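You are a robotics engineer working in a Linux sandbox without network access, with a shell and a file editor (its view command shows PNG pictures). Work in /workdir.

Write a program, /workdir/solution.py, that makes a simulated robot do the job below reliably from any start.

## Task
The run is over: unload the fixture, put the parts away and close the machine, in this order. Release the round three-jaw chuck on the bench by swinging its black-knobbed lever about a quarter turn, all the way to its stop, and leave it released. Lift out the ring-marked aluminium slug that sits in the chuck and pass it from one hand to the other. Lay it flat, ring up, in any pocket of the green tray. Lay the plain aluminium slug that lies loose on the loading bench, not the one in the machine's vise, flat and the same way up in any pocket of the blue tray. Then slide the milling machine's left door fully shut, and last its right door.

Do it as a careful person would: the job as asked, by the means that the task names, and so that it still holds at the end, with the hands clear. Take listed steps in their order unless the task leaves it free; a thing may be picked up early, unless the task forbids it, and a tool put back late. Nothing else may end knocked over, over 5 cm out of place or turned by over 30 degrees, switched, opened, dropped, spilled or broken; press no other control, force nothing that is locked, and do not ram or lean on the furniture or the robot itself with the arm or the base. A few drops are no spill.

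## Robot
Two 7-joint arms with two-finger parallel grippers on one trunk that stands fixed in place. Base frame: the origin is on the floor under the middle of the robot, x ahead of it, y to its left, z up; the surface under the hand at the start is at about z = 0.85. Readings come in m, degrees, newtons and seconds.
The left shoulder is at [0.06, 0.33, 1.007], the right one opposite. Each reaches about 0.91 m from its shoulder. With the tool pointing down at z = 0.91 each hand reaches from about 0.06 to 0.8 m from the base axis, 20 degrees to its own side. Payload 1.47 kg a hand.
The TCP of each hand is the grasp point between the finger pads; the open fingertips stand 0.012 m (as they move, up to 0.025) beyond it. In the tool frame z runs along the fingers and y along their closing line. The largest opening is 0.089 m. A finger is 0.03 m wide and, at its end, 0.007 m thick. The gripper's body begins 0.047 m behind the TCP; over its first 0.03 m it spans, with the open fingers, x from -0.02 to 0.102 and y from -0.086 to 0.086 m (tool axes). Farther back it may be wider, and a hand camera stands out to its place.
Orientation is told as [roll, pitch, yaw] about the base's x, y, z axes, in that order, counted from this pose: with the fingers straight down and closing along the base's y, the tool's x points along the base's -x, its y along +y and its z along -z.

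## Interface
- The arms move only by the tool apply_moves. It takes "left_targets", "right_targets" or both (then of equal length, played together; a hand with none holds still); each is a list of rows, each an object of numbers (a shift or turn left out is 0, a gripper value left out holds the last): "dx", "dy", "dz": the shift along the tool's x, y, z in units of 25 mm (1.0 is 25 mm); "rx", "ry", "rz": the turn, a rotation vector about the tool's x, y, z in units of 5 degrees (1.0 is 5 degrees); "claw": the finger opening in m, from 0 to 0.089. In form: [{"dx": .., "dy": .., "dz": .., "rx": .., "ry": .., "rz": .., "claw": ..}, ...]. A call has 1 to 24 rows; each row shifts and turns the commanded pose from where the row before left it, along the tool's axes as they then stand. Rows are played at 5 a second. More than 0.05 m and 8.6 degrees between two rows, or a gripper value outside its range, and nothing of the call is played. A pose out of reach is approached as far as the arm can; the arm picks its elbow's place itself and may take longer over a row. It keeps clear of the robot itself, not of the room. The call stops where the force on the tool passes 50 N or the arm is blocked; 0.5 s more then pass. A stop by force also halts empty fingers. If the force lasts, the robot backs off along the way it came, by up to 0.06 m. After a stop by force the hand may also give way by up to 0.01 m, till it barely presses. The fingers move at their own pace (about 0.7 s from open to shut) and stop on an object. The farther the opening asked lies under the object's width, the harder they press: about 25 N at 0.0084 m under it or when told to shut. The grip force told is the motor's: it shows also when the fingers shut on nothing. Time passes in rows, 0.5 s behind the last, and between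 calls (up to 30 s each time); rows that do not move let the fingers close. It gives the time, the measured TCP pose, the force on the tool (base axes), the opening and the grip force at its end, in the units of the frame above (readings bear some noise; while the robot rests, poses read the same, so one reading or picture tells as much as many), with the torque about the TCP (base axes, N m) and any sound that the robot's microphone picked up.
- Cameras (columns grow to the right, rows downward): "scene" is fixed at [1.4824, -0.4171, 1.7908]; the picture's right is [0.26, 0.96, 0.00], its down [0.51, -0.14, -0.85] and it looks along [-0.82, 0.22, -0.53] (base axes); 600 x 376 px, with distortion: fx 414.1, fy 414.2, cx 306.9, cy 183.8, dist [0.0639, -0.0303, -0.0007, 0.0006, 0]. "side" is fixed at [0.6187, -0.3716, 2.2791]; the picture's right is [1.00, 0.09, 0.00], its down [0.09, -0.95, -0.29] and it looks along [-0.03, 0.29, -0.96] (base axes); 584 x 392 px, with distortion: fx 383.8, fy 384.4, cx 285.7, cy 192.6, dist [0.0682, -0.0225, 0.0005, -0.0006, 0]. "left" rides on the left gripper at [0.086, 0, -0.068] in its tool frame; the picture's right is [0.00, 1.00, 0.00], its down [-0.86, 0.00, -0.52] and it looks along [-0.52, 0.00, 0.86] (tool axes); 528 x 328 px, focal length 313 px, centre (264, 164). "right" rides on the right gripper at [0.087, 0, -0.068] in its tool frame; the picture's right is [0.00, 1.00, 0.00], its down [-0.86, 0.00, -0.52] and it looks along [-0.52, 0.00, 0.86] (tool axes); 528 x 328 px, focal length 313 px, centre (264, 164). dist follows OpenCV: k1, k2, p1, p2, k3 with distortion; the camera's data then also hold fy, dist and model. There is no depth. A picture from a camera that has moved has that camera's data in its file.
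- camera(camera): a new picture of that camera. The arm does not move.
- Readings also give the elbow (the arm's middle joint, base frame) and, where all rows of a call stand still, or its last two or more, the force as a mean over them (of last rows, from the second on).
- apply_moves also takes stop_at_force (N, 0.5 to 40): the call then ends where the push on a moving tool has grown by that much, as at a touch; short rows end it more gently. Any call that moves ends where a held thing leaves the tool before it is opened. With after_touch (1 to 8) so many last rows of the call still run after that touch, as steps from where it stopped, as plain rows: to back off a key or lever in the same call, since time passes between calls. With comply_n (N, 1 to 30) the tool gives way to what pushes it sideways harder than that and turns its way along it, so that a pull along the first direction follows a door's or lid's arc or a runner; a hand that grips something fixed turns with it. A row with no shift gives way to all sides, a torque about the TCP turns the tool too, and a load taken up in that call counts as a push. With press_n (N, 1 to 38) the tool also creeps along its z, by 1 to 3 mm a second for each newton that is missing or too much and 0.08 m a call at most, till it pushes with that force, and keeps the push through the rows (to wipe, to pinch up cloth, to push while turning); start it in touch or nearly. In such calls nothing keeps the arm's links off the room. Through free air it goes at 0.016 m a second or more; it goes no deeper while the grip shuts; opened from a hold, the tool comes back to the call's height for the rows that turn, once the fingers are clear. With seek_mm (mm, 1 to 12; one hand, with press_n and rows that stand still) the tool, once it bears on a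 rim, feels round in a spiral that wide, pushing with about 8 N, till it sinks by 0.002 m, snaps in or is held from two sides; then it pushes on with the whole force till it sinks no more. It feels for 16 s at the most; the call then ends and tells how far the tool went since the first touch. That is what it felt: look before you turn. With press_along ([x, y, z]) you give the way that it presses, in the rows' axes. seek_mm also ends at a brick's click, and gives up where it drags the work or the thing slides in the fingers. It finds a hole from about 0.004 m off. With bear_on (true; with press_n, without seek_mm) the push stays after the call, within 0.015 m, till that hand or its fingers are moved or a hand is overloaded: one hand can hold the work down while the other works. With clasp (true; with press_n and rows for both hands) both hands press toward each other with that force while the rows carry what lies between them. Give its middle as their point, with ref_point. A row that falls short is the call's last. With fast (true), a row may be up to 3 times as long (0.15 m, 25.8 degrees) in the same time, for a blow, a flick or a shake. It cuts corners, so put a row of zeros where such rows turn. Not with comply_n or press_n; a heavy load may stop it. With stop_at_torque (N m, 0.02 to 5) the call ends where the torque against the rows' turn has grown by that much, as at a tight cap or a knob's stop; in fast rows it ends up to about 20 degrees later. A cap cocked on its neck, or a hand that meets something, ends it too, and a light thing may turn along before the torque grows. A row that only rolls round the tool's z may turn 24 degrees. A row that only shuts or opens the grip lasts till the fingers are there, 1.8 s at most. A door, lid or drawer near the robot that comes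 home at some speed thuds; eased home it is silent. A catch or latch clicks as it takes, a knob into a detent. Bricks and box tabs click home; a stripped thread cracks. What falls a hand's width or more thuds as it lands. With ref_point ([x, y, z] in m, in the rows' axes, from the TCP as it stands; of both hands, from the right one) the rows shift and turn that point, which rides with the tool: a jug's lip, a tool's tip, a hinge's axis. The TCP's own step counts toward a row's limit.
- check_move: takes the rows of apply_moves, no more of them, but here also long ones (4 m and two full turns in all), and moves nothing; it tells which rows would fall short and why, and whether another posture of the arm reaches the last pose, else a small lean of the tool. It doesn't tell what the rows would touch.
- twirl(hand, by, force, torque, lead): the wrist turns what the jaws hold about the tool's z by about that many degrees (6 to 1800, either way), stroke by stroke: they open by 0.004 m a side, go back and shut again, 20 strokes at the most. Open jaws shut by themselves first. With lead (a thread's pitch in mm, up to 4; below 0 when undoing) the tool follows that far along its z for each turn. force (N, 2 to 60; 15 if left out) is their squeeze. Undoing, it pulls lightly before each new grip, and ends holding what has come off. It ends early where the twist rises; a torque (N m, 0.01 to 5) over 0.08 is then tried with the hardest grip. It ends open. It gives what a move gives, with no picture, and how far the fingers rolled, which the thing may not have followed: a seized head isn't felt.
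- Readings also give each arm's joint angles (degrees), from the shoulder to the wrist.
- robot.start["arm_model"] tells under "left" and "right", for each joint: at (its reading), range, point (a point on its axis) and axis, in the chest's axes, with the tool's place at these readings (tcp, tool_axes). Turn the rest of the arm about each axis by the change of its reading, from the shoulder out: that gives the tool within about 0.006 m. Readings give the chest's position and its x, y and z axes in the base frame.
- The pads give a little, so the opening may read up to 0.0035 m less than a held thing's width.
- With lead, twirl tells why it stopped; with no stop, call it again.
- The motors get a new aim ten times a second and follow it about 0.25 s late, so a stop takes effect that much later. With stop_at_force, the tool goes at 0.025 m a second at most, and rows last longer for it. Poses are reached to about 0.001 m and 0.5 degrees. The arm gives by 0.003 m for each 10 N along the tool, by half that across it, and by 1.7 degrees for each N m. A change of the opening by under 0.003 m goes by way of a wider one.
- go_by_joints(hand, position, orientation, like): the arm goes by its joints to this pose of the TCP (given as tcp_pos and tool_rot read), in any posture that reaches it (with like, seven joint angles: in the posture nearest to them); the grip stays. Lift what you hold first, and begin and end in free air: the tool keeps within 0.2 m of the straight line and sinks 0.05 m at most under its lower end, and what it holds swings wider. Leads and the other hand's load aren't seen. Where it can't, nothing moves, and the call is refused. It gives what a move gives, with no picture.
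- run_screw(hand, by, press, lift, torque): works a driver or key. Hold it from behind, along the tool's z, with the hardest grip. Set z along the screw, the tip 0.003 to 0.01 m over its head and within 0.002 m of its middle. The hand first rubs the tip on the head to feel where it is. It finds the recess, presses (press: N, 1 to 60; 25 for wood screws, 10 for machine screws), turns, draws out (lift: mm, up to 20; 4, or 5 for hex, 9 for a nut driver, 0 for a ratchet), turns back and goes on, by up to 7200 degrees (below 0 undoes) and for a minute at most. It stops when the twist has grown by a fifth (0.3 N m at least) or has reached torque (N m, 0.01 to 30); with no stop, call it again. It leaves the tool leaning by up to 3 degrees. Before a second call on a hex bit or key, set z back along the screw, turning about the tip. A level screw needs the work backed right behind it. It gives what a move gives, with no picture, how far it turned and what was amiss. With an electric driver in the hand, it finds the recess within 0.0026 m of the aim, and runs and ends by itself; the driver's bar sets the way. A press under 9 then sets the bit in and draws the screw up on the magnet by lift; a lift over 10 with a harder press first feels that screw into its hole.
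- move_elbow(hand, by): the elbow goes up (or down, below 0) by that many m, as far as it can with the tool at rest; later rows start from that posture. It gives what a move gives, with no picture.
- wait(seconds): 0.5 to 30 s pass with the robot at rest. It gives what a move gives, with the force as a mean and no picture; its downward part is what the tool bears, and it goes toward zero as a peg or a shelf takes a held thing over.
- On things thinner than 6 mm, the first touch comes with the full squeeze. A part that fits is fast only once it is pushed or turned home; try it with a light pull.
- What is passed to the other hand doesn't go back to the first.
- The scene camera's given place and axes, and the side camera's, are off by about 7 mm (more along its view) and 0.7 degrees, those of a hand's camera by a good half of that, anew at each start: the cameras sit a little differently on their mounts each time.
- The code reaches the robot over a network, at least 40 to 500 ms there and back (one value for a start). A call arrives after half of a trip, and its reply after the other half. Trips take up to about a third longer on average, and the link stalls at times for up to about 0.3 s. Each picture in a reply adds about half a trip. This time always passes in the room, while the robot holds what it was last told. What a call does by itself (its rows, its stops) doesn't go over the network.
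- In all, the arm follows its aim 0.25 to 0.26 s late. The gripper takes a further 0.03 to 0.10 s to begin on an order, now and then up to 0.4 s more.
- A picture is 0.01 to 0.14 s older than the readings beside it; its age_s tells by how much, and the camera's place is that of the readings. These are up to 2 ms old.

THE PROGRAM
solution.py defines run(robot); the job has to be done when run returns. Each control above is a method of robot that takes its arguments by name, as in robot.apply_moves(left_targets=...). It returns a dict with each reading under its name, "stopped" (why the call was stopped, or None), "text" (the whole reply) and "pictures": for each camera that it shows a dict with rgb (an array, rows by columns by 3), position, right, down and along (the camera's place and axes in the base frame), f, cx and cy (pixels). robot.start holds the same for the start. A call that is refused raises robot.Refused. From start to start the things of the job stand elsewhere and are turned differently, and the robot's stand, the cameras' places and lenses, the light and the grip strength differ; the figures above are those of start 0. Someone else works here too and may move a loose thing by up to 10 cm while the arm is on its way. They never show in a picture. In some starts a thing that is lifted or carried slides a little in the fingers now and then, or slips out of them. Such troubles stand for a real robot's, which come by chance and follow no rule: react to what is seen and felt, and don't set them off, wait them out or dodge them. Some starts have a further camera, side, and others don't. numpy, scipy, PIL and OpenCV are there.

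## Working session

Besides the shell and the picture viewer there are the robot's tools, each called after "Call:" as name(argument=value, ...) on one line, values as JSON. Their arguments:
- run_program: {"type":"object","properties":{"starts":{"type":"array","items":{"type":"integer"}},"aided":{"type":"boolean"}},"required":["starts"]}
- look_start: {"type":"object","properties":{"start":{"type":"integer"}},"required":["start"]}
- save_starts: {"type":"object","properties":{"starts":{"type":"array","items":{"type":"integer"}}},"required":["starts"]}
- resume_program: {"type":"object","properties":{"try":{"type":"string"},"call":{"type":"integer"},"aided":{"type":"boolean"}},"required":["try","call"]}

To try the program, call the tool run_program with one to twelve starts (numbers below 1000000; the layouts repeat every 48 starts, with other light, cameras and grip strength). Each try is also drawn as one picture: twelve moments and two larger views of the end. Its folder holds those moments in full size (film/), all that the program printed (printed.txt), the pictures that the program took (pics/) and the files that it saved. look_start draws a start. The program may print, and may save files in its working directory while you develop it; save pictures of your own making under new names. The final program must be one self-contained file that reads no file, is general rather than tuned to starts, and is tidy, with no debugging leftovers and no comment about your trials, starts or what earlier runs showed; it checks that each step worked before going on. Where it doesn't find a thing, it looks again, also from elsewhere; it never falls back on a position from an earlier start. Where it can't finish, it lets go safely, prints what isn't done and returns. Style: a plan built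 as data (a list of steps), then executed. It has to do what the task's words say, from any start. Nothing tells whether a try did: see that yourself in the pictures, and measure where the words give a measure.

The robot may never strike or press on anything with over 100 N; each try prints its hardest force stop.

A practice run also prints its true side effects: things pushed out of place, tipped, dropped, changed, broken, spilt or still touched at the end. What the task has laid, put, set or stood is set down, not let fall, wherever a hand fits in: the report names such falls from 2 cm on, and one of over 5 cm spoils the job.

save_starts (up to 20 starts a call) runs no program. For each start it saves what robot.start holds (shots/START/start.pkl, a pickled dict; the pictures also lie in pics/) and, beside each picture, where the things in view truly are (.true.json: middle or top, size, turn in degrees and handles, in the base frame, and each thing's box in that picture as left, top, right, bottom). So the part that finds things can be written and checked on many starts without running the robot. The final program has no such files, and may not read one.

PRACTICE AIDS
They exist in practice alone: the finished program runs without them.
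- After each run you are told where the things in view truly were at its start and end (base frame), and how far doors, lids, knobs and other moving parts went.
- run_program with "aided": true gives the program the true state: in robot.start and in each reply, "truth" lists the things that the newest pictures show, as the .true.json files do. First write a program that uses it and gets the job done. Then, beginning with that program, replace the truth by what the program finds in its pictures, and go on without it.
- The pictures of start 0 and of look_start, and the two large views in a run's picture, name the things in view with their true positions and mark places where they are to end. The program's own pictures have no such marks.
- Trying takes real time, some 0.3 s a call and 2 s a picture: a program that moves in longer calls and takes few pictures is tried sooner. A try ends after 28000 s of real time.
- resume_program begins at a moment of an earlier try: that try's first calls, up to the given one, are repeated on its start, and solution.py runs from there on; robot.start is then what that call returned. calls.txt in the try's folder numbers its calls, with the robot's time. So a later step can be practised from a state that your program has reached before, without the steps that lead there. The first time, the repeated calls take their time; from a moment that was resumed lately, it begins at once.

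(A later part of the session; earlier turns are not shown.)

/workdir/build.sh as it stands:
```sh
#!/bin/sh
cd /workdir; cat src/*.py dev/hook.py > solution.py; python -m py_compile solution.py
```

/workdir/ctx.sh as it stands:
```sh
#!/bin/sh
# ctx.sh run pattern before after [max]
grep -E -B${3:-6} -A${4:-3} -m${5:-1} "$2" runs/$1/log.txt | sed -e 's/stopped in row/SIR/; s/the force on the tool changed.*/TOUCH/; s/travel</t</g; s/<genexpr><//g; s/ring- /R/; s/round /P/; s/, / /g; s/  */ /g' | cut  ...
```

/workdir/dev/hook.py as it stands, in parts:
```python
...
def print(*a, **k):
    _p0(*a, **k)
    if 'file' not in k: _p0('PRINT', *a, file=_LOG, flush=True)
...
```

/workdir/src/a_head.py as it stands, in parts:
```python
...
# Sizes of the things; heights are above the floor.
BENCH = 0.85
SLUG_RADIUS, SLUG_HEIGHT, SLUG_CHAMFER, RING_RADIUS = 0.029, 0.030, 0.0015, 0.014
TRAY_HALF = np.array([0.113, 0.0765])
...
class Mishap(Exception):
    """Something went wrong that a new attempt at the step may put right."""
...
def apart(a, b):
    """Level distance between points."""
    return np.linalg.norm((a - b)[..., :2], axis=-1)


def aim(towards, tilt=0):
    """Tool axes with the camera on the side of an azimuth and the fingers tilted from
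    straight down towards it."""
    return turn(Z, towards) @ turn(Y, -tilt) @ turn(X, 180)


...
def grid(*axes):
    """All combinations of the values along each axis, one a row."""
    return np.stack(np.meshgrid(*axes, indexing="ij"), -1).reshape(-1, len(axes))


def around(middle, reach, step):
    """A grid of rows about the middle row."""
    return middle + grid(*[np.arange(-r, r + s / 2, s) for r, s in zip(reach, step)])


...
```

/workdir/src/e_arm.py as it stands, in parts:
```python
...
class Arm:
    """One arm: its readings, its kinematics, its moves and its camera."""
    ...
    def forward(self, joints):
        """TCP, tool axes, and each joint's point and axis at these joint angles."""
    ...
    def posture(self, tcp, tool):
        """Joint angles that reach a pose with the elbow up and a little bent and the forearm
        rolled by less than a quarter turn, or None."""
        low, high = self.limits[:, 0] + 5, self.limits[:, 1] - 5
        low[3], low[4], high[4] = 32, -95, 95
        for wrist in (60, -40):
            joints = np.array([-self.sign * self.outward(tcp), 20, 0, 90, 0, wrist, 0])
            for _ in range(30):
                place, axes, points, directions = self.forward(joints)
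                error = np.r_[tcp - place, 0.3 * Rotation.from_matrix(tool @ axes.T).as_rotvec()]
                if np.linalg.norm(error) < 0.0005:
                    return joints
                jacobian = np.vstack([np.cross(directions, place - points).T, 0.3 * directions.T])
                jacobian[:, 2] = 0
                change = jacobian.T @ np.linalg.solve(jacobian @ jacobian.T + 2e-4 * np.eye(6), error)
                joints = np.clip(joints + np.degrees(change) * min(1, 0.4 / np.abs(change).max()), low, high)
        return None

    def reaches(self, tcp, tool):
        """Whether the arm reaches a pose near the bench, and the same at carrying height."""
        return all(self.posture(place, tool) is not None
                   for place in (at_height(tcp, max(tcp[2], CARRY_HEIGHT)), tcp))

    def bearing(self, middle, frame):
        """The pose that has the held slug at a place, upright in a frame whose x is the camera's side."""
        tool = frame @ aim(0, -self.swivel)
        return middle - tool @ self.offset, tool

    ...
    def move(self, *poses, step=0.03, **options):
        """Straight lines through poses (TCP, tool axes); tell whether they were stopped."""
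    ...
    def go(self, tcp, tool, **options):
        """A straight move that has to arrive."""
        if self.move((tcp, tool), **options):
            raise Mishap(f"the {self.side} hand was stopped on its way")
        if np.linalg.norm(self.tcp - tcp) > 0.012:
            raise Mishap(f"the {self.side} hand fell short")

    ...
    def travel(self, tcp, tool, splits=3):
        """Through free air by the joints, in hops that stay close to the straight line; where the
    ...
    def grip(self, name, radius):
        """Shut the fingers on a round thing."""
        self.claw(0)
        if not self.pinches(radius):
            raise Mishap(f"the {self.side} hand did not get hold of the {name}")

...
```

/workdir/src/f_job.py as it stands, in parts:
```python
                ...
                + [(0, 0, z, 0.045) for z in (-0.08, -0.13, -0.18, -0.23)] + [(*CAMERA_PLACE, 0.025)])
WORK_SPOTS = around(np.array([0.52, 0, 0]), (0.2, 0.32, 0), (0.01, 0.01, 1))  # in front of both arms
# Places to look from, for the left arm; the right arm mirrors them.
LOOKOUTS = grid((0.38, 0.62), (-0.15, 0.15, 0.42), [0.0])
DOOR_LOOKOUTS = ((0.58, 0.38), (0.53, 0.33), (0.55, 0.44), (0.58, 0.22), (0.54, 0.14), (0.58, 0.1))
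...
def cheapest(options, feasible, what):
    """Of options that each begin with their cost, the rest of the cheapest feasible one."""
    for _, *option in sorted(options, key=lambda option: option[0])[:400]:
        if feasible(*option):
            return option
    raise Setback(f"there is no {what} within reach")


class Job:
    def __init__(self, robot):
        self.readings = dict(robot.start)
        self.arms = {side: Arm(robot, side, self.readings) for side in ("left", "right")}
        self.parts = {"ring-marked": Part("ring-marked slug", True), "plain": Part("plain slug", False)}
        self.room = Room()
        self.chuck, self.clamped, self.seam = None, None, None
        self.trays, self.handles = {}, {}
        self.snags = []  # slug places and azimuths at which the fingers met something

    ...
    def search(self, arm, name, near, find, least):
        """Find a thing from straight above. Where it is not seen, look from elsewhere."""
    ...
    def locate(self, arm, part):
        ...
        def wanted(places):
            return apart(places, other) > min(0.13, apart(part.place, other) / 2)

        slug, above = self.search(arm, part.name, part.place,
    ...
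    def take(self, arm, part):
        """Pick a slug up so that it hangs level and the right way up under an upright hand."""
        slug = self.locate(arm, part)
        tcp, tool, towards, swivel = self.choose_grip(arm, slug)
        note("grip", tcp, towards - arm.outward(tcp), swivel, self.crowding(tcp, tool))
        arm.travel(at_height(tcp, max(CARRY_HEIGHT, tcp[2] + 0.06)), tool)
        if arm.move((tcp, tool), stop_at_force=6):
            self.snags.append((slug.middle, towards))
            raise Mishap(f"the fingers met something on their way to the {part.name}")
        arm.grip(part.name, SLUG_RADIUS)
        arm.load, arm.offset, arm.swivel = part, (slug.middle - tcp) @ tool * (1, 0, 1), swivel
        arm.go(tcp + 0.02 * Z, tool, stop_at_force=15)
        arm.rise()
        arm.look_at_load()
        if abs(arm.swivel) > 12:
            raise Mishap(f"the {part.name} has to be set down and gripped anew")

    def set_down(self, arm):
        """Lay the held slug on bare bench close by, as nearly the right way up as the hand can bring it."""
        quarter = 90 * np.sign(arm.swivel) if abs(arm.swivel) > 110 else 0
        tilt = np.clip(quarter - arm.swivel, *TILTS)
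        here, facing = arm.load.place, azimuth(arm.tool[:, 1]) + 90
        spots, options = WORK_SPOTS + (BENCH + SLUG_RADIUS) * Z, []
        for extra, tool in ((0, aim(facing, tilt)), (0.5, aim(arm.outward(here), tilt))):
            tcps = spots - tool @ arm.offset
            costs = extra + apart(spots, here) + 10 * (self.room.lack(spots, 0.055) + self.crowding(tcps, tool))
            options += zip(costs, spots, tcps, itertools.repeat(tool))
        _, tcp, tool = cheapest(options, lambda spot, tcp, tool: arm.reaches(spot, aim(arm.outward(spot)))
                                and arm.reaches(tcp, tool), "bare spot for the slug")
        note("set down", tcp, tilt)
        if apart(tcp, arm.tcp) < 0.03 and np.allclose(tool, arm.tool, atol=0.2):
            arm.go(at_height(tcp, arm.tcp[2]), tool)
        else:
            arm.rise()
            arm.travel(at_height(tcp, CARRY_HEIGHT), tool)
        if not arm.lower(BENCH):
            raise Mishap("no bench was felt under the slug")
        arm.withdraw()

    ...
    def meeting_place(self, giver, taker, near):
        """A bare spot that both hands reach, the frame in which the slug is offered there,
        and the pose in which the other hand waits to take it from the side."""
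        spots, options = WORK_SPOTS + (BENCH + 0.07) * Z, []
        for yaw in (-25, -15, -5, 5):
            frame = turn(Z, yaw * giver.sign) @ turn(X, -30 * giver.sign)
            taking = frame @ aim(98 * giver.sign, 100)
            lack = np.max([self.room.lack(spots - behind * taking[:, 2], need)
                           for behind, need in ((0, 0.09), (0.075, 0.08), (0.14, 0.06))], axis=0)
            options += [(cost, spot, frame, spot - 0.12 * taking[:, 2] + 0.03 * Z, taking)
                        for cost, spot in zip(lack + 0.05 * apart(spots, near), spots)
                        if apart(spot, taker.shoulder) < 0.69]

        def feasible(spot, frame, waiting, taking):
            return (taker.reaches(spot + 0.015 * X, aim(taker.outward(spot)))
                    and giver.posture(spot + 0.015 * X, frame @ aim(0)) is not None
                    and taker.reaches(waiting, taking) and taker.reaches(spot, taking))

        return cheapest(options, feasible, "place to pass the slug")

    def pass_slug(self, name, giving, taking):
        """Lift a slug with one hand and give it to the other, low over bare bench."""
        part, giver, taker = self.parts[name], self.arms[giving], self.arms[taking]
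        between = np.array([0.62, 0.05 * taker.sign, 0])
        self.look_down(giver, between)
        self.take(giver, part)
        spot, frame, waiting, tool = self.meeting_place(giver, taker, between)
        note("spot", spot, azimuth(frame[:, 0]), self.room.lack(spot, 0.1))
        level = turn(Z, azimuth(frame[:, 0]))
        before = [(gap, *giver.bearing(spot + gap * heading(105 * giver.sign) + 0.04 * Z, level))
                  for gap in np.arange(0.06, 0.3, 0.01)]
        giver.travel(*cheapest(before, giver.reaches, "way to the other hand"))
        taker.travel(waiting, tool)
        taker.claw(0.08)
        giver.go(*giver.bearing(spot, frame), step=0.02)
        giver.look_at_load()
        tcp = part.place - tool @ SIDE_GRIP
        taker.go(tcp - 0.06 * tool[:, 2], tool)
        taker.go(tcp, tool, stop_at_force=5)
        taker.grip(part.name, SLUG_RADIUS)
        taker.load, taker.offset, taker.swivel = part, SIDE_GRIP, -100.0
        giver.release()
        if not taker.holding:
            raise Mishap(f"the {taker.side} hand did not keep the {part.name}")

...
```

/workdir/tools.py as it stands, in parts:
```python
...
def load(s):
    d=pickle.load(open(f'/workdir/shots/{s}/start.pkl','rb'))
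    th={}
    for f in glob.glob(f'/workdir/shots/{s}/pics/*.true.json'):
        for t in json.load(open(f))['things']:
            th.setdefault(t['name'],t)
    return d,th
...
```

```bash
cd /workdir && ./ctx.sh 015_start37 '^\* spot' 0 22 1;  ./ctx.sh 015_start37 '^108 ' 0 45 1 | grep -v ' pic ' | head -40; grep -h '^\* set down' runs/015_*/log.txt;  grep -h '^\* spot' runs/015_*/log.txt
```

```text
* spot [0.4 0.24 0.92] -25.000 0.004
36 t<t<pass_slug l t 74.8 [0.519 0.3515 0.9749] F [-1.5 0.4 -1.3] w 0.0582 q [-6 -2 3 118 0 64 -16] 
37 t<t<pass_slug l t 76.2 [0.39 0.295 0.974] F [-0.9 -0.7 -1.8] w 0.0582 q [6 -27 0 141 0 65 -18] 
38 t<t<pass_slug r t 78.1 [ 0.3689 -0.1041 1.1047] F [1.0 -0.1 -1.4] w 0.0889 q [34 -53 0 159 13 25 -6] 
39 t<t<t<t<pass r t 79.3 [ 0.369 -0.045 1.0765] F [0.2 -0.2 -0.3] w 0.0889 q [46 -42 0 161 32 7 -24] 
40 t<t<t<t<pass r t 82.4 [0.3679 0.0137 1.0475] F [0.3 0.9 0.5] w 0.0889 q [25 -18 0 150 -76 -29 65] 
41 t<t<t<pass_slug r t 84.1 [0.3678 0.1318 0.99 ] F [0.2 -0.2 -0.2] w 0.0889 q [37 12 2 142 -43 -50 21] 
42 claw<pass_slug r t 85.6 [0.3676 0.1317 0.9902] F [0.5 -0.6 0.2] w 0.0802 q [37 12 2 142 -43 -50 21] 
43 go<pass_slug l t 87.8 [0.4053 0.2436 0.9336] F [-0.7 0.9 -1.9] w 0.0582 q [10 -10 -11 135 26 70 -38] 
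44 pic 11 R[0.398 0.24 0.922] tilt 30 P[0.469 0.373 0.865] tilt 0
* held [0.3972 0.2394 0.921 ] offset [-0.0056 0. 0.0145] 0.480 1.111
45 go<pass_slug r t 89.8 [0.379 0.1734 0.9485] F [-0.5 -0.2 0.1] w 0.0802 q [40 24 3 135 -35 -51 15] 
46 go<pass_slug r t 93.0 [0.3937 0.2309 0.9235] F [-0.1 -0.3 0.4] w 0.0802 q [43 34 5 123 -30 -48 13] 
47 claw<grip<pass_slug r t 94.8 [0.3942 0.2306 0.9233] F [1.2 -1.7 -0.1] w 0.0578 q [43 34 5 123 -30 -48 13] 
48 claw<release<pass_slug l t 95.9 [0.4059 0.2432 0.9342] F [-1.0 0.3 0.4] w 0.0726 q [10 -10 -11 135 26 70 -38] 
49 withdraw<clear_hands<c l t 99.1 [0.4185 0.2714 0.9853] F [-0.2 0.0 -0.2] w 0.0726 q [8 -10 -13 126 23 80 -37] 
50 t<park<clear_hands<clear_ha l t 101.0 [0.3693 0.34 1.2203] F [0.8 -0.3 -0.3] w 0.0726 q [-2 -51 0 126 1 73 -3] 
* set down [0.3867 0.2598 0.8844] 68.000
51 go<set_down<clear_hand r t 102.3 [0.3868 0.259 0.9224] F [-1.1 0.4 0.7] w 0.0578 q [48 34 5 119 -25 -42 8] 
52 lower<set_down<clear_h r t 106.0 [0.3884 0.262 0.8865] F [-0.6 -0.2 0.2] w 0.0578 q [50 40 2 117 -23 -48 6] SIR 16 (right hand): the arm was blocke
53 claw<release<withdraw<set_down<c r t 107.2 [0.3882 0.2616 0.8867] F [-0.8 -0.8 0.3] w 0.0719 q [50 40 2 117 -23 -47 6] 
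54 withdraw<set_down<clea r t 110.3 [0.3709 0.2071 0.9083] F [0.7 0.2 0.1] w 0.0719 q [48 31 1 130 -25 -52 6] 
55 rise<withdraw<set_down r t 111.8 [0.372 0.2068 0.9752] F [0.1 0.1 0.3] w 0.0719 q [45 20 3 131 -30 -43 12] 
108 t<t<park<clear_hands<c r t 201.1 [ 0.3695 -0.3401 1.2205] F [-0.7 -0.6 0.1] w 0.014 q [-2 -51 0 126 1 73 -3] 
109 t<look_down<look_down<searc r t 202.7 [ 0.2824 -0.2993 1.0671] F [0.0 0.9 -0.6] w 0.014 q [7 -83 0 161 0 71 0] 
110 claw<look_down<look_down<search< r t 204.4 [ 0.2825 -0.2993 1.0676] F [0.4 -0.6 1.1] w 0.0874 q [7 -83 0 161 0 71 0] 
* search green tray ([ 0.3215 -0.2942 0. ] 19.130 1.000)
112 t<t<look_down<look_dow r t 207.3 [ 0.3256 -0.0325 1.0674] F [-0.6 -0.7 0.9] w 0.0874 q [50 -38 1 145 -11 43 23] 
113 t<t<look_down<look_dow r t 209.3 [0.3703 0.2348 1.0676] F [-0.3 -0.4 -0.4] w 0.0874 q [58 10 3 99 0 39 0] 
* search ring-marked slug ([0.3906 0.268 0.8843] [-0.2778 -0.035 0.96 ] 0.901)
115 t<locate<take<stow r t 211.8 [0.3769 0.2422 0.9944] F [-0.8 0.9 -0.6] w 0.0874 q [58 24 3 84 -1 56 1] 
* located ring-marked slug ([0.3884 0.2682 0.8704] [0. 0. 1.] 1.001)
* ring 0.994
* grip [0.3884 0.2682 0.8914] 0.000 0.000 0.000
117 t<take<stow r t 211.8 [0.3769 0.2422 0.9944] F [-0.8 0.9 -0.6] w 0.0874 q [58 24 3 84 -1 56 1] 
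118 go<t<take<stow r t 213.9 [0.3847 0.26 0.9814] F [0.2 -0.2 -0.6] w 0.0874 q [60 39 0 60 0 75 0] 
119 take<stow r t 218.7 [0.3892 0.2678 0.8917] F [0.8 0.2 0.2] w 0.0874 q [67 49 -12 56 9 74 -4] 
120 claw<grip<take<stow r t 220.5 [0.3891 0.2677 0.8913] F [0.5 -0.1 0.2] w 0.0574 q [67 49 -12 56 9 74 -4] 
121 go<take<stow r t 222.0 [0.3882 0.2683 0.9106] F [-0.3 0.2 -1.9] w 0.0574 q [67 49 -12 53 9 77 -3] 
122 rise<take<stow r t 222.9 [0.3885 0.2686 0.9182] F [0.5 -0.6 -2.0] w 0.0574 q [67 49 -12 52 9 78 -3] 
* held [0.3878 0.2672 0.8911] offset [-0.0015 0. 0.0271] 0.480 1.229
124 t<t<t<stow r t 225.3 [0.3793 0.1407 0.933 ] F [0.1 -0.6 -2.3] w 0.0574 q [54 20 1 95 0 63 6] 
125 t<t<t<stow r t 227.4 [0.3705 0.0134 0.9471] F [-1.0 0.7 -3.1] w 0.0574 q [49 0 -1 119 0 60 9] 
126 t<t<t<stow r t 228.7 [ 0.3616 -0.1142 0.9616] F [-0.5 0.6 -0.6] w 0.0574 q [34 -18 0 136 0 62 7] 
127 t<t<t<stow r t 229.9 [ 0.3517 -0.2423 0.9757] F [0.6 -0.3 -3.2] w 0.0574 q [16 -32 0 145 0 68 0] 
* held [ 0.3498 -0.2428 0.9487] offset [-0.0018 0. 0.027 ] 0.480 1.208
* tray ([ 0.3215 -0.2944 0. ] 19.010 0.997)
129 go<stow r t 232.8 [ 0.381 -0.2352 0.9271] F [-1.0 -0.7 -2.1] w 0.0574 q [16 -23 0 146 0 57 0] 
* held [ 0.3792 -0.2358 0.8997] offset [-0.0018 0. 0.0274] 0.000 1.254
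131 go<stow r t 234.4 [ 0.3798 -0.2355 0.9163] F [0.3 -0.2 -2.5] w 0.0574 q [16 -23 0 148 0 54 0] 
132 lower<stow r t 236.8 [ 0.3809 -0.2344 0.8965] F [-0.7 -0.5 -2.4] w 0.0574 q [16 -20 0 150 0 50 0] SIR 8 (right hand): TOUCH
* held [ 0.3796 -0.2347 0.8694] offset [-0.0014 0. 0.0271] 0.480 1.155
* depth [ 0.0002 0.0003 -0.0006]
134 claw<release<withdraw<stow r t 238.4 [ 0.3813 -0.2343 0.8968] F [0.2 -0.5 -0.3] w 0.0713 q [16 -20 0 150 0 50 0] 
135 withdraw<stow r t 241.6 [ 0.3835 -0.2354 0.9577] F [0.2 0.6 -1.2] w 0.0713 q [15 -25 0 143 0 62 0] 
136 rise<withdraw<stow r t 242.4 [ 0.3819 -0.234 0.9753] F [0.4 -0.4 0.1] w 0.0713 q [15 -26 0 141 0 65 0] 
* ring 0.921
* stowed ([ 0.3803 -0.2347 0.8704] [0. 0. 1.] 1.790) [0.001 0.0003 0.0004] ([ 0.3205 -0.2946 0. ] 19.130 0.984)
138 withdraw<clear_hands<c r t 246.6 [ 0.3812 -0.2355 1.0368] F [-0.8 -0.1 0.4] w 0.0713 q [15 -28 0 132 0 76 0] 
139 t<park<clear_hands<clear_ha r t 247.9 [ 0.3693 -0.3404 1.222 ] F [0.0 1.1 0.5] w 0.0713 q [-2 -51 0 126 1 73 -2] 
140 t<look_down<look_down<searc l t 249.8 [0.3201 0.0081 1.0673] F [0.9 0.4 0.5] w 0.0726 q [49 -35 1 144 0 40 0] 
* set down [ 0.6722 -0.0305  0.8844] 68.000
* set down [0.4222 0.0995 0.8844] 68.000
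* set down [0.4322 0.0295 0.8844] 68.000
* set down [ 0.6722 -0.0305  0.8844] 68.000
* set down [0.3867 0.2598 0.8844] 68.000
* set down [0.4467 0.0815 0.8978] -8.000
* set down [ 0.6823 -0.1105  0.8844] 68.000
* spot [ 0.68 -0.07  0.92] 5.000 0.039
* spot [0.42 0.09 0.92] 5.000 0.002
* spot [0.44 0.03 0.92] 5.000 0.026
* spot [ 0.68 -0.07  0.92] 5.000 0.040
* spot [0.4  0.24 0.92] -25.000 0.004
* spot [ 0.68 -0.1   0.92] 5.000 0.014
* spot [ 0.68 -0.1   0.92] 5.000 0.014
```

```bash
cd /workdir && cat > dev/t9.py <<'EOF'
from dev.lib import *
import re
class R: pass
r=R(); r.start=load(1)[0]
A={s[0]:Arm(r,s,dict(r.start)) for s in ('left','right')}
for f in sorted(glob.glob('runs/01[345]*/log.txt')):
    rows=[]
    for l in open(f):
        m=re.search(r'^(\d+) (\S+) ([lr]) t \S+ \[([^]]*)\].* q \[([^]]*)\]',l)
        if m:
            q=np.array(eval(m[5]),float); P=A[m[3]].forward(q)[2]
            rows.append((P[3:,2].min(),m[1],m[3],m[4],q.astype(int),np.round(P[4:]*1000).astype(int).tolist()))
    print(f[5:16],*min(rows,key=lambda r:r[0])[1:])
EOF
python -m dev.t9
```

```text
013_start3/ 50 r  0.6835 -0.0799  0.8827 [   1   56    1   65   65   85 -122] [[666, -314, 1017], [666, -314, 1017], [716, -230, 942]]
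013_start7/ 72 r  0.6829 -0.1688  0.8828 [  -6   57    1   63   61   92 -124] [[667, -388, 1018], [667, -388, 1018], [714, -304, 942]]
013_start8/ 87 r  0.3466 -0.039   0.8825 [  11  -12   18  164  124   52 -153] [[252, -223, 1036], [252, -223, 1036], [305, -174, 936]]
014_start12 51 r  0.6828 -0.0796  0.872  [   1   57    3   65   64   84 -123] [[665, -302, 1007], [665, -302, 1007], [714, -217, 932]]
014_start13 66 r  0.6842 -0.0784  0.877  [   1   57    2   64   64   84 -122] [[667, -308, 1013], [667, -308, 1013], [718, -225, 938]]
014_start14 50 r  0.6823 -0.0797  0.8816 [   2   56    0   65   66   86 -122] [[665, -309, 1017], [665, -309, 1017], [714, -224, 943]]
014_start15 50 r  0.6817 -0.0896  0.8743 [   0   56    2   65   64   85 -123] [[666, -319, 1017], [666, -319, 1017], [716, -235, 943]]
014_start16 63 r  0.6798 -0.0636  0.8827 [  67   38  -46  109  166   25 -141] [[473, -96, 1036], [473, -96, 1036], [552, -115, 943]]
014_start17 50 r  0.6837 -0.0793  0.8779 [   2   57    0   64   66   86 -122] [[667, -309, 1012], [667, -309, 1012], [716, -224, 938]]
014_start18 50 r  0.6833 -0.1199  0.8827 [   0   56   -1   65   65   89 -124] [[666, -336, 1017], [666, -336, 1017], [712, -251, 941]]
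014_start33 51 r 0.4104 0.0208 0.8742 [  12   16    9  132   84   64 -145] [[414, -197, 1026], [414, -197, 1026], [445, -124, 932]]
015_start16 54 r  0.6724 -0.0306  0.8721 [   6   55    2   68   67   80 -122] [[655, -256, 1011], [655, -256, 1011], [704, -171, 936]]
015_start22 49 r 0.4241 0.101  0.881  [  21   21   10  122   90   57 -141] [[425, -119, 1037], [425, -119, 1037], [463, -44, 947]]
015_start33 49 r 0.4304 0.0309 0.8758 [  13   19    9  127   84   63 -143] [[433, -184, 1028], [433, -184, 1028], [467, -110, 935]]
015_start36 54 r  0.6727 -0.0304  0.8762 [   4   55    4   68   66   79 -122] [[656, -265, 1011], [656, -265, 1011], [707, -180, 937]]
015_start37 52 r 0.3884 0.262  0.8865 [ 50  40   2 117 -23 -48   6] [[328, 11, 913], [328, 11, 913], [358, 124, 950]]
015_start44 102 r  0.683  -0.1148  0.882  [  -1   56    1   65   64   88 -123] [[666, -335, 1017], [666, -335, 1017], [713, -250, 942]]
```

```bash
cd /workdir && python - <<'EOF'
from dev.ed import *
sub('src/e_arm.py', '''        """Joint angles that reach a pose with the elbow up and a little bent and the forearm
        rolled by less than a quarter turn, or None."""''', '''        """Joint angles that reach a pose with the elbow up and a little bent, the forearm rolled
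        by less than a quarter turn and the wrist well above the bench, or None."""''')
sub('src/e_arm.py', '''                    return joints
''', '''                    return joints if points[5, 2] > BENCH + 0.12 else None
''')
sub('src/a_head.py', 'BENCH = 0.85\n', 'BENCH, BENCH_FRONT = 0.85, 0.23\n')
sub('src/f_job.py', '''            return apart(places, other) > min(0.13, apart(part.place, other) / 2)
''', '''            return (places[..., 0] > BENCH_FRONT) & (apart(places, other) > min(0.13, apart(part.place, other) / 2))
''')
sub('src/f_job.py', '''WORK_SPOTS = around(np.array([0.52, 0, 0]), (0.2, 0.32, 0), (0.01, 0.01, 1))  # in front of both arms
# Places to look from, for the left arm; the right arm mirrors them.
''', '''# Places to work at and to look from, for the left arm; the right arm mirrors them.
WORK_SPOTS = grid(np.arange(0.32, 0.72, 0.01), np.arange(-0.12, 0.36, 0.01), [0.0])
''')
sub('src/f_job.py', '''        spots, options = WORK_SPOTS + (BENCH + SLUG_RADIUS) * Z, []''', '''        spots, options = WORK_SPOTS * (1, arm.sign, 1) + (BENCH + SLUG_RADIUS) * Z, []''')
sub('src/f_job.py', '''        spots, options = WORK_SPOTS + (BENCH + 0.07) * Z, []
''', '''        spots, options = WORK_SPOTS[WORK_SPOTS[:, 1] < 0.125] + (BENCH + 0.07) * Z, []
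''')
sub('src/f_job.py', '''                    and giver.posture(spot + 0.015 * X, frame @ aim(0)) is not None
''', '''                    and giver.posture(*giver.bearing(spot + 0.015 * X, frame)) is not None
''')
sub('src/f_job.py', '''        giver.travel(*cheapest(before, giver.reaches, "way to the other hand"))
''', '''        giver.travel(*cheapest(before, lambda tcp, tool: giver.reaches(tcp + 0.015 * X, tool), "way to the other hand"))
''')
sub('src/f_job.py', '''        if arm.move((tcp, tool), stop_at_force=6):
            self.snags.append((slug.middle, towards))
            raise Mishap(f"the fingers met something on their way to the {part.name}")
        arm.grip(part.name, SLUG_RADIUS)
''', '''        self.snags.append((slug.middle, towards))
        arm.go(tcp, tool, stop_at_force=6)
        arm.grip(part.name, SLUG_RADIUS)
        self.snags.pop()
''')
sub('src/f_job.py', '# slug places and azimuths at which the fingers met something', '# slug places and hand azimuths at which a grip has failed')
EOF
./build.sh; grep -h -E '^\* (handle|door)' runs/015_*/log.txt | cut -c1-80 | awk '{printf "%s | ", $0; if (NR%6==0) print ""}' | sed -e 's/\* //g; s/  */ /g; s/1.11 \]/]/g'; ./ctx.sh 015_start33 'shut_door r' 0 22 1
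```

```text
handle [0.8788 0.4597 ] 0.560 | handle [0.8838 0.4612 ] 0.564 | handle [ 0.8713 -0.3065 ] 0.671 | handle [ 0.875 -0.3033 ] 0.839 | door left [0.0018 0.0015 0. ] True [ 0.3 6.4 -0.2] | door right [ 0.0011 -0.0015 0. ] True [ 1. -4.1 -0.2] | 
handle [0.8744 0.459 ] 0.665 | handle [0.875 0.4618 ] 0.605 | handle [ 0.88 -0.307 ] 0.728 | handle [ 0.875 -0.3023 ] 0.720 | door left [0.0012 0.0034 0. ] True [-3.2 6.4 0.2] | door right [0.0013 0.0009 0. ] True [ 5.9 -3.4 1.6] | 
handle [0.8719 0.4595 ] 0.717 | handle [0.8732 0.461 ] 0.745 | handle [ 0.8825 -0.3035 ] 0.790 | handle [ 0.8732 -0.3005 ] 0.868 | door left [0.0019 0.0025 0. ] True [1.4 4.3 0.3] | door right [ 0.0005 -0.0008 0. ] True [ 0.9 -5.9 -0.1] | 
handle [0.8775 0.4578 ] 0.633 | handle [0.8756 0.4595 ] 0.701 | handle [ 0.885 -0.3032 ] 0.775 | handle [ 0.8744 -0.3007 ] 0.769 | door left [0.0014 0.0022 0. ] True [1.9 4.5 0. ] | door right [0.0027 0.0017 0. ] True [ 7.5 -3.1 1.2] | 
handle [0.875 0.4095 ] 0.570 | handle [0.8781 0.4102 ] 0.634 | handle [ 0.8719 -0.3515 ] 0.769 | handle [ 0.8725 -0.3525 ] 0.733 | door left [0.0023 0.0014 0. ] True [-0.2 7.1 0.1] | door right [ 0.003 -0.0014 0. ] True [ 3.7 -6.2 0.3] | 
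handle [0.8731 0.3108 ] 0.499 | handle [0.8731 0.311 ] 0.564 | handle [ 0.8756 -0.4542 ] 0.739 | handle [ 0.8763 -0.4563 ] 0.837 | door left [0.0026 0.0043 0. ] True [ 0.6 5.1 -0.1] | door right [0.0012 0.0007 0. ] True [ 3. -3.2 -0.8] | 
163 t<t<shut_door r t 318.8 [ 0.5517 -0.3233 1.178 ] F [0.0 0.0 0.1] w 0.0713 q [0 -30 0 138 1 16 -1] 
164 t<t<shut_door r t 320.9 [ 0.7328 -0.3071 1.1358] F [-0.1 1.3 -0.9] w 0.0713 q [-20 13 26 120 8 -33 -12] 
165 shut_door r t 321.9 [ 0.7328 -0.3071 1.1358] F [0.5 0.5 -0.9] w 0.0713 q [-20 13 26 120 8 -33 -12] 
166 claw<shut_door r t 323.0 [ 0.7328 -0.3071 1.1358] F [-0.3 0.7 -0.1] w 0.0656 q [-20 13 26 120 8 -33 -12] 
167 go<shut_door r t 324.5 [ 0.822 -0.3019 1.1202] F [0.6 0.7 0.2] w 0.0656 q [-10 30 20 98 13 -28 -21] 
168 go<shut_door r t 327.4 [ 0.8706 -0.3037 1.1118] F [1.1 0.8 0.5] w 0.0656 q [-5 40 15 82 15 -23 -23] 
169 claw<grip<shut_door r t 328.6 [ 0.8706 -0.3043 1.112 ] F [0.6 -1.4 0.5] w 0.0283 q [-5 40 15 82 15 -23 -23] 
170 claw<shut_door r t 329.8 [ 0.8706 -0.3042 1.112 ] F [0.0 0.8 -0.5] w 0.0341 q [-5 40 15 82 15 -23 -23] 
171 <genexpr> r t 333.9 [ 0.8712 -0.2303 1.1115] F [-2.0 -10.3 2.1] w 0.0362 q [1 41 13 80 16 -23 -23] 
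172 <genexpr> r t 338.5 [ 0.8719 -0.1362 1.1115] F [-0.6 -11.4 0.8] w 0.0362 q [8 44 13 74 16 -19 -24] 
173 <genexpr> r t 342.6 [ 0.8718 -0.0465 1.1116] F [7.8 -9.3 -1.0] w 0.0362 q [18 51 7 62 18 -15 -23] 
174 <genexpr> r t 346.5 [0.8705 0.0314 1.1119] F [6.4 -9.9 2.0] w 0.0362 q [25 61 1 44 19 -6 -19] 
175 shut_door r t 348.9 [0.8716 0.048 1.1118] F [1.8 -1.5 0.0] w 0.0343 q [28 65 -5 36 19 -1 -14] SIR 9 (right hand): TOUCH
176 claw<grip<shut_door r t 350.0 [0.872 0.045 1.1118] F [0.9 -5.9 -0.1] w 0.0283 q [28 65 -5 37 19 -2 -14] 
* door right [ 0.0005 -0.0008 0. ] True [ 0.9 -5.9 -0.1]
177 claw<release<withdraw<shut_door r t 351.6 [0.872 0.0449 1.1117] F [0.2 0.6 0.4] w 0.0419 q [28 65 -5 37 19 -2 -14] 
178 withdraw<shut_door r t 354.7 [0.8172 0.0237 1.1229] F [0.3 0.1 0.6] w 0.0419 q [22 44 9 73 17 -17 -22] 
179 go<shut_door r t 356.6 [ 0.6907 -0.0372 1.146 ] F [0.6 0.5 0.4] w 0.0419 q [8 16 21 114 9 -30 -13] 
180 withdraw<clear_hands<c r t 359.7 [ 0.6377 -0.0609 1.158 ] F [1.0 0.6 -0.2] w 0.0419 q [3 4 23 127 4 -31 -5] 
181 t<t<park<clear_hands<c r t 361.7 [ 0.5031 -0.2008 1.1891] F [0.0 -0.5 -0.4] w 0.0419 q [16 -37 0 141 -4 20 8] 
182 t<t<park<clear_hands<c r t 363.7 [ 0.3692 -0.3407 1.2214] F [-1.3 -0.1 -0.3] w 0.0419 q [-2 -51 0 126 1 73 -3] 
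PRINT The job is done.
* cpu 26.708
```

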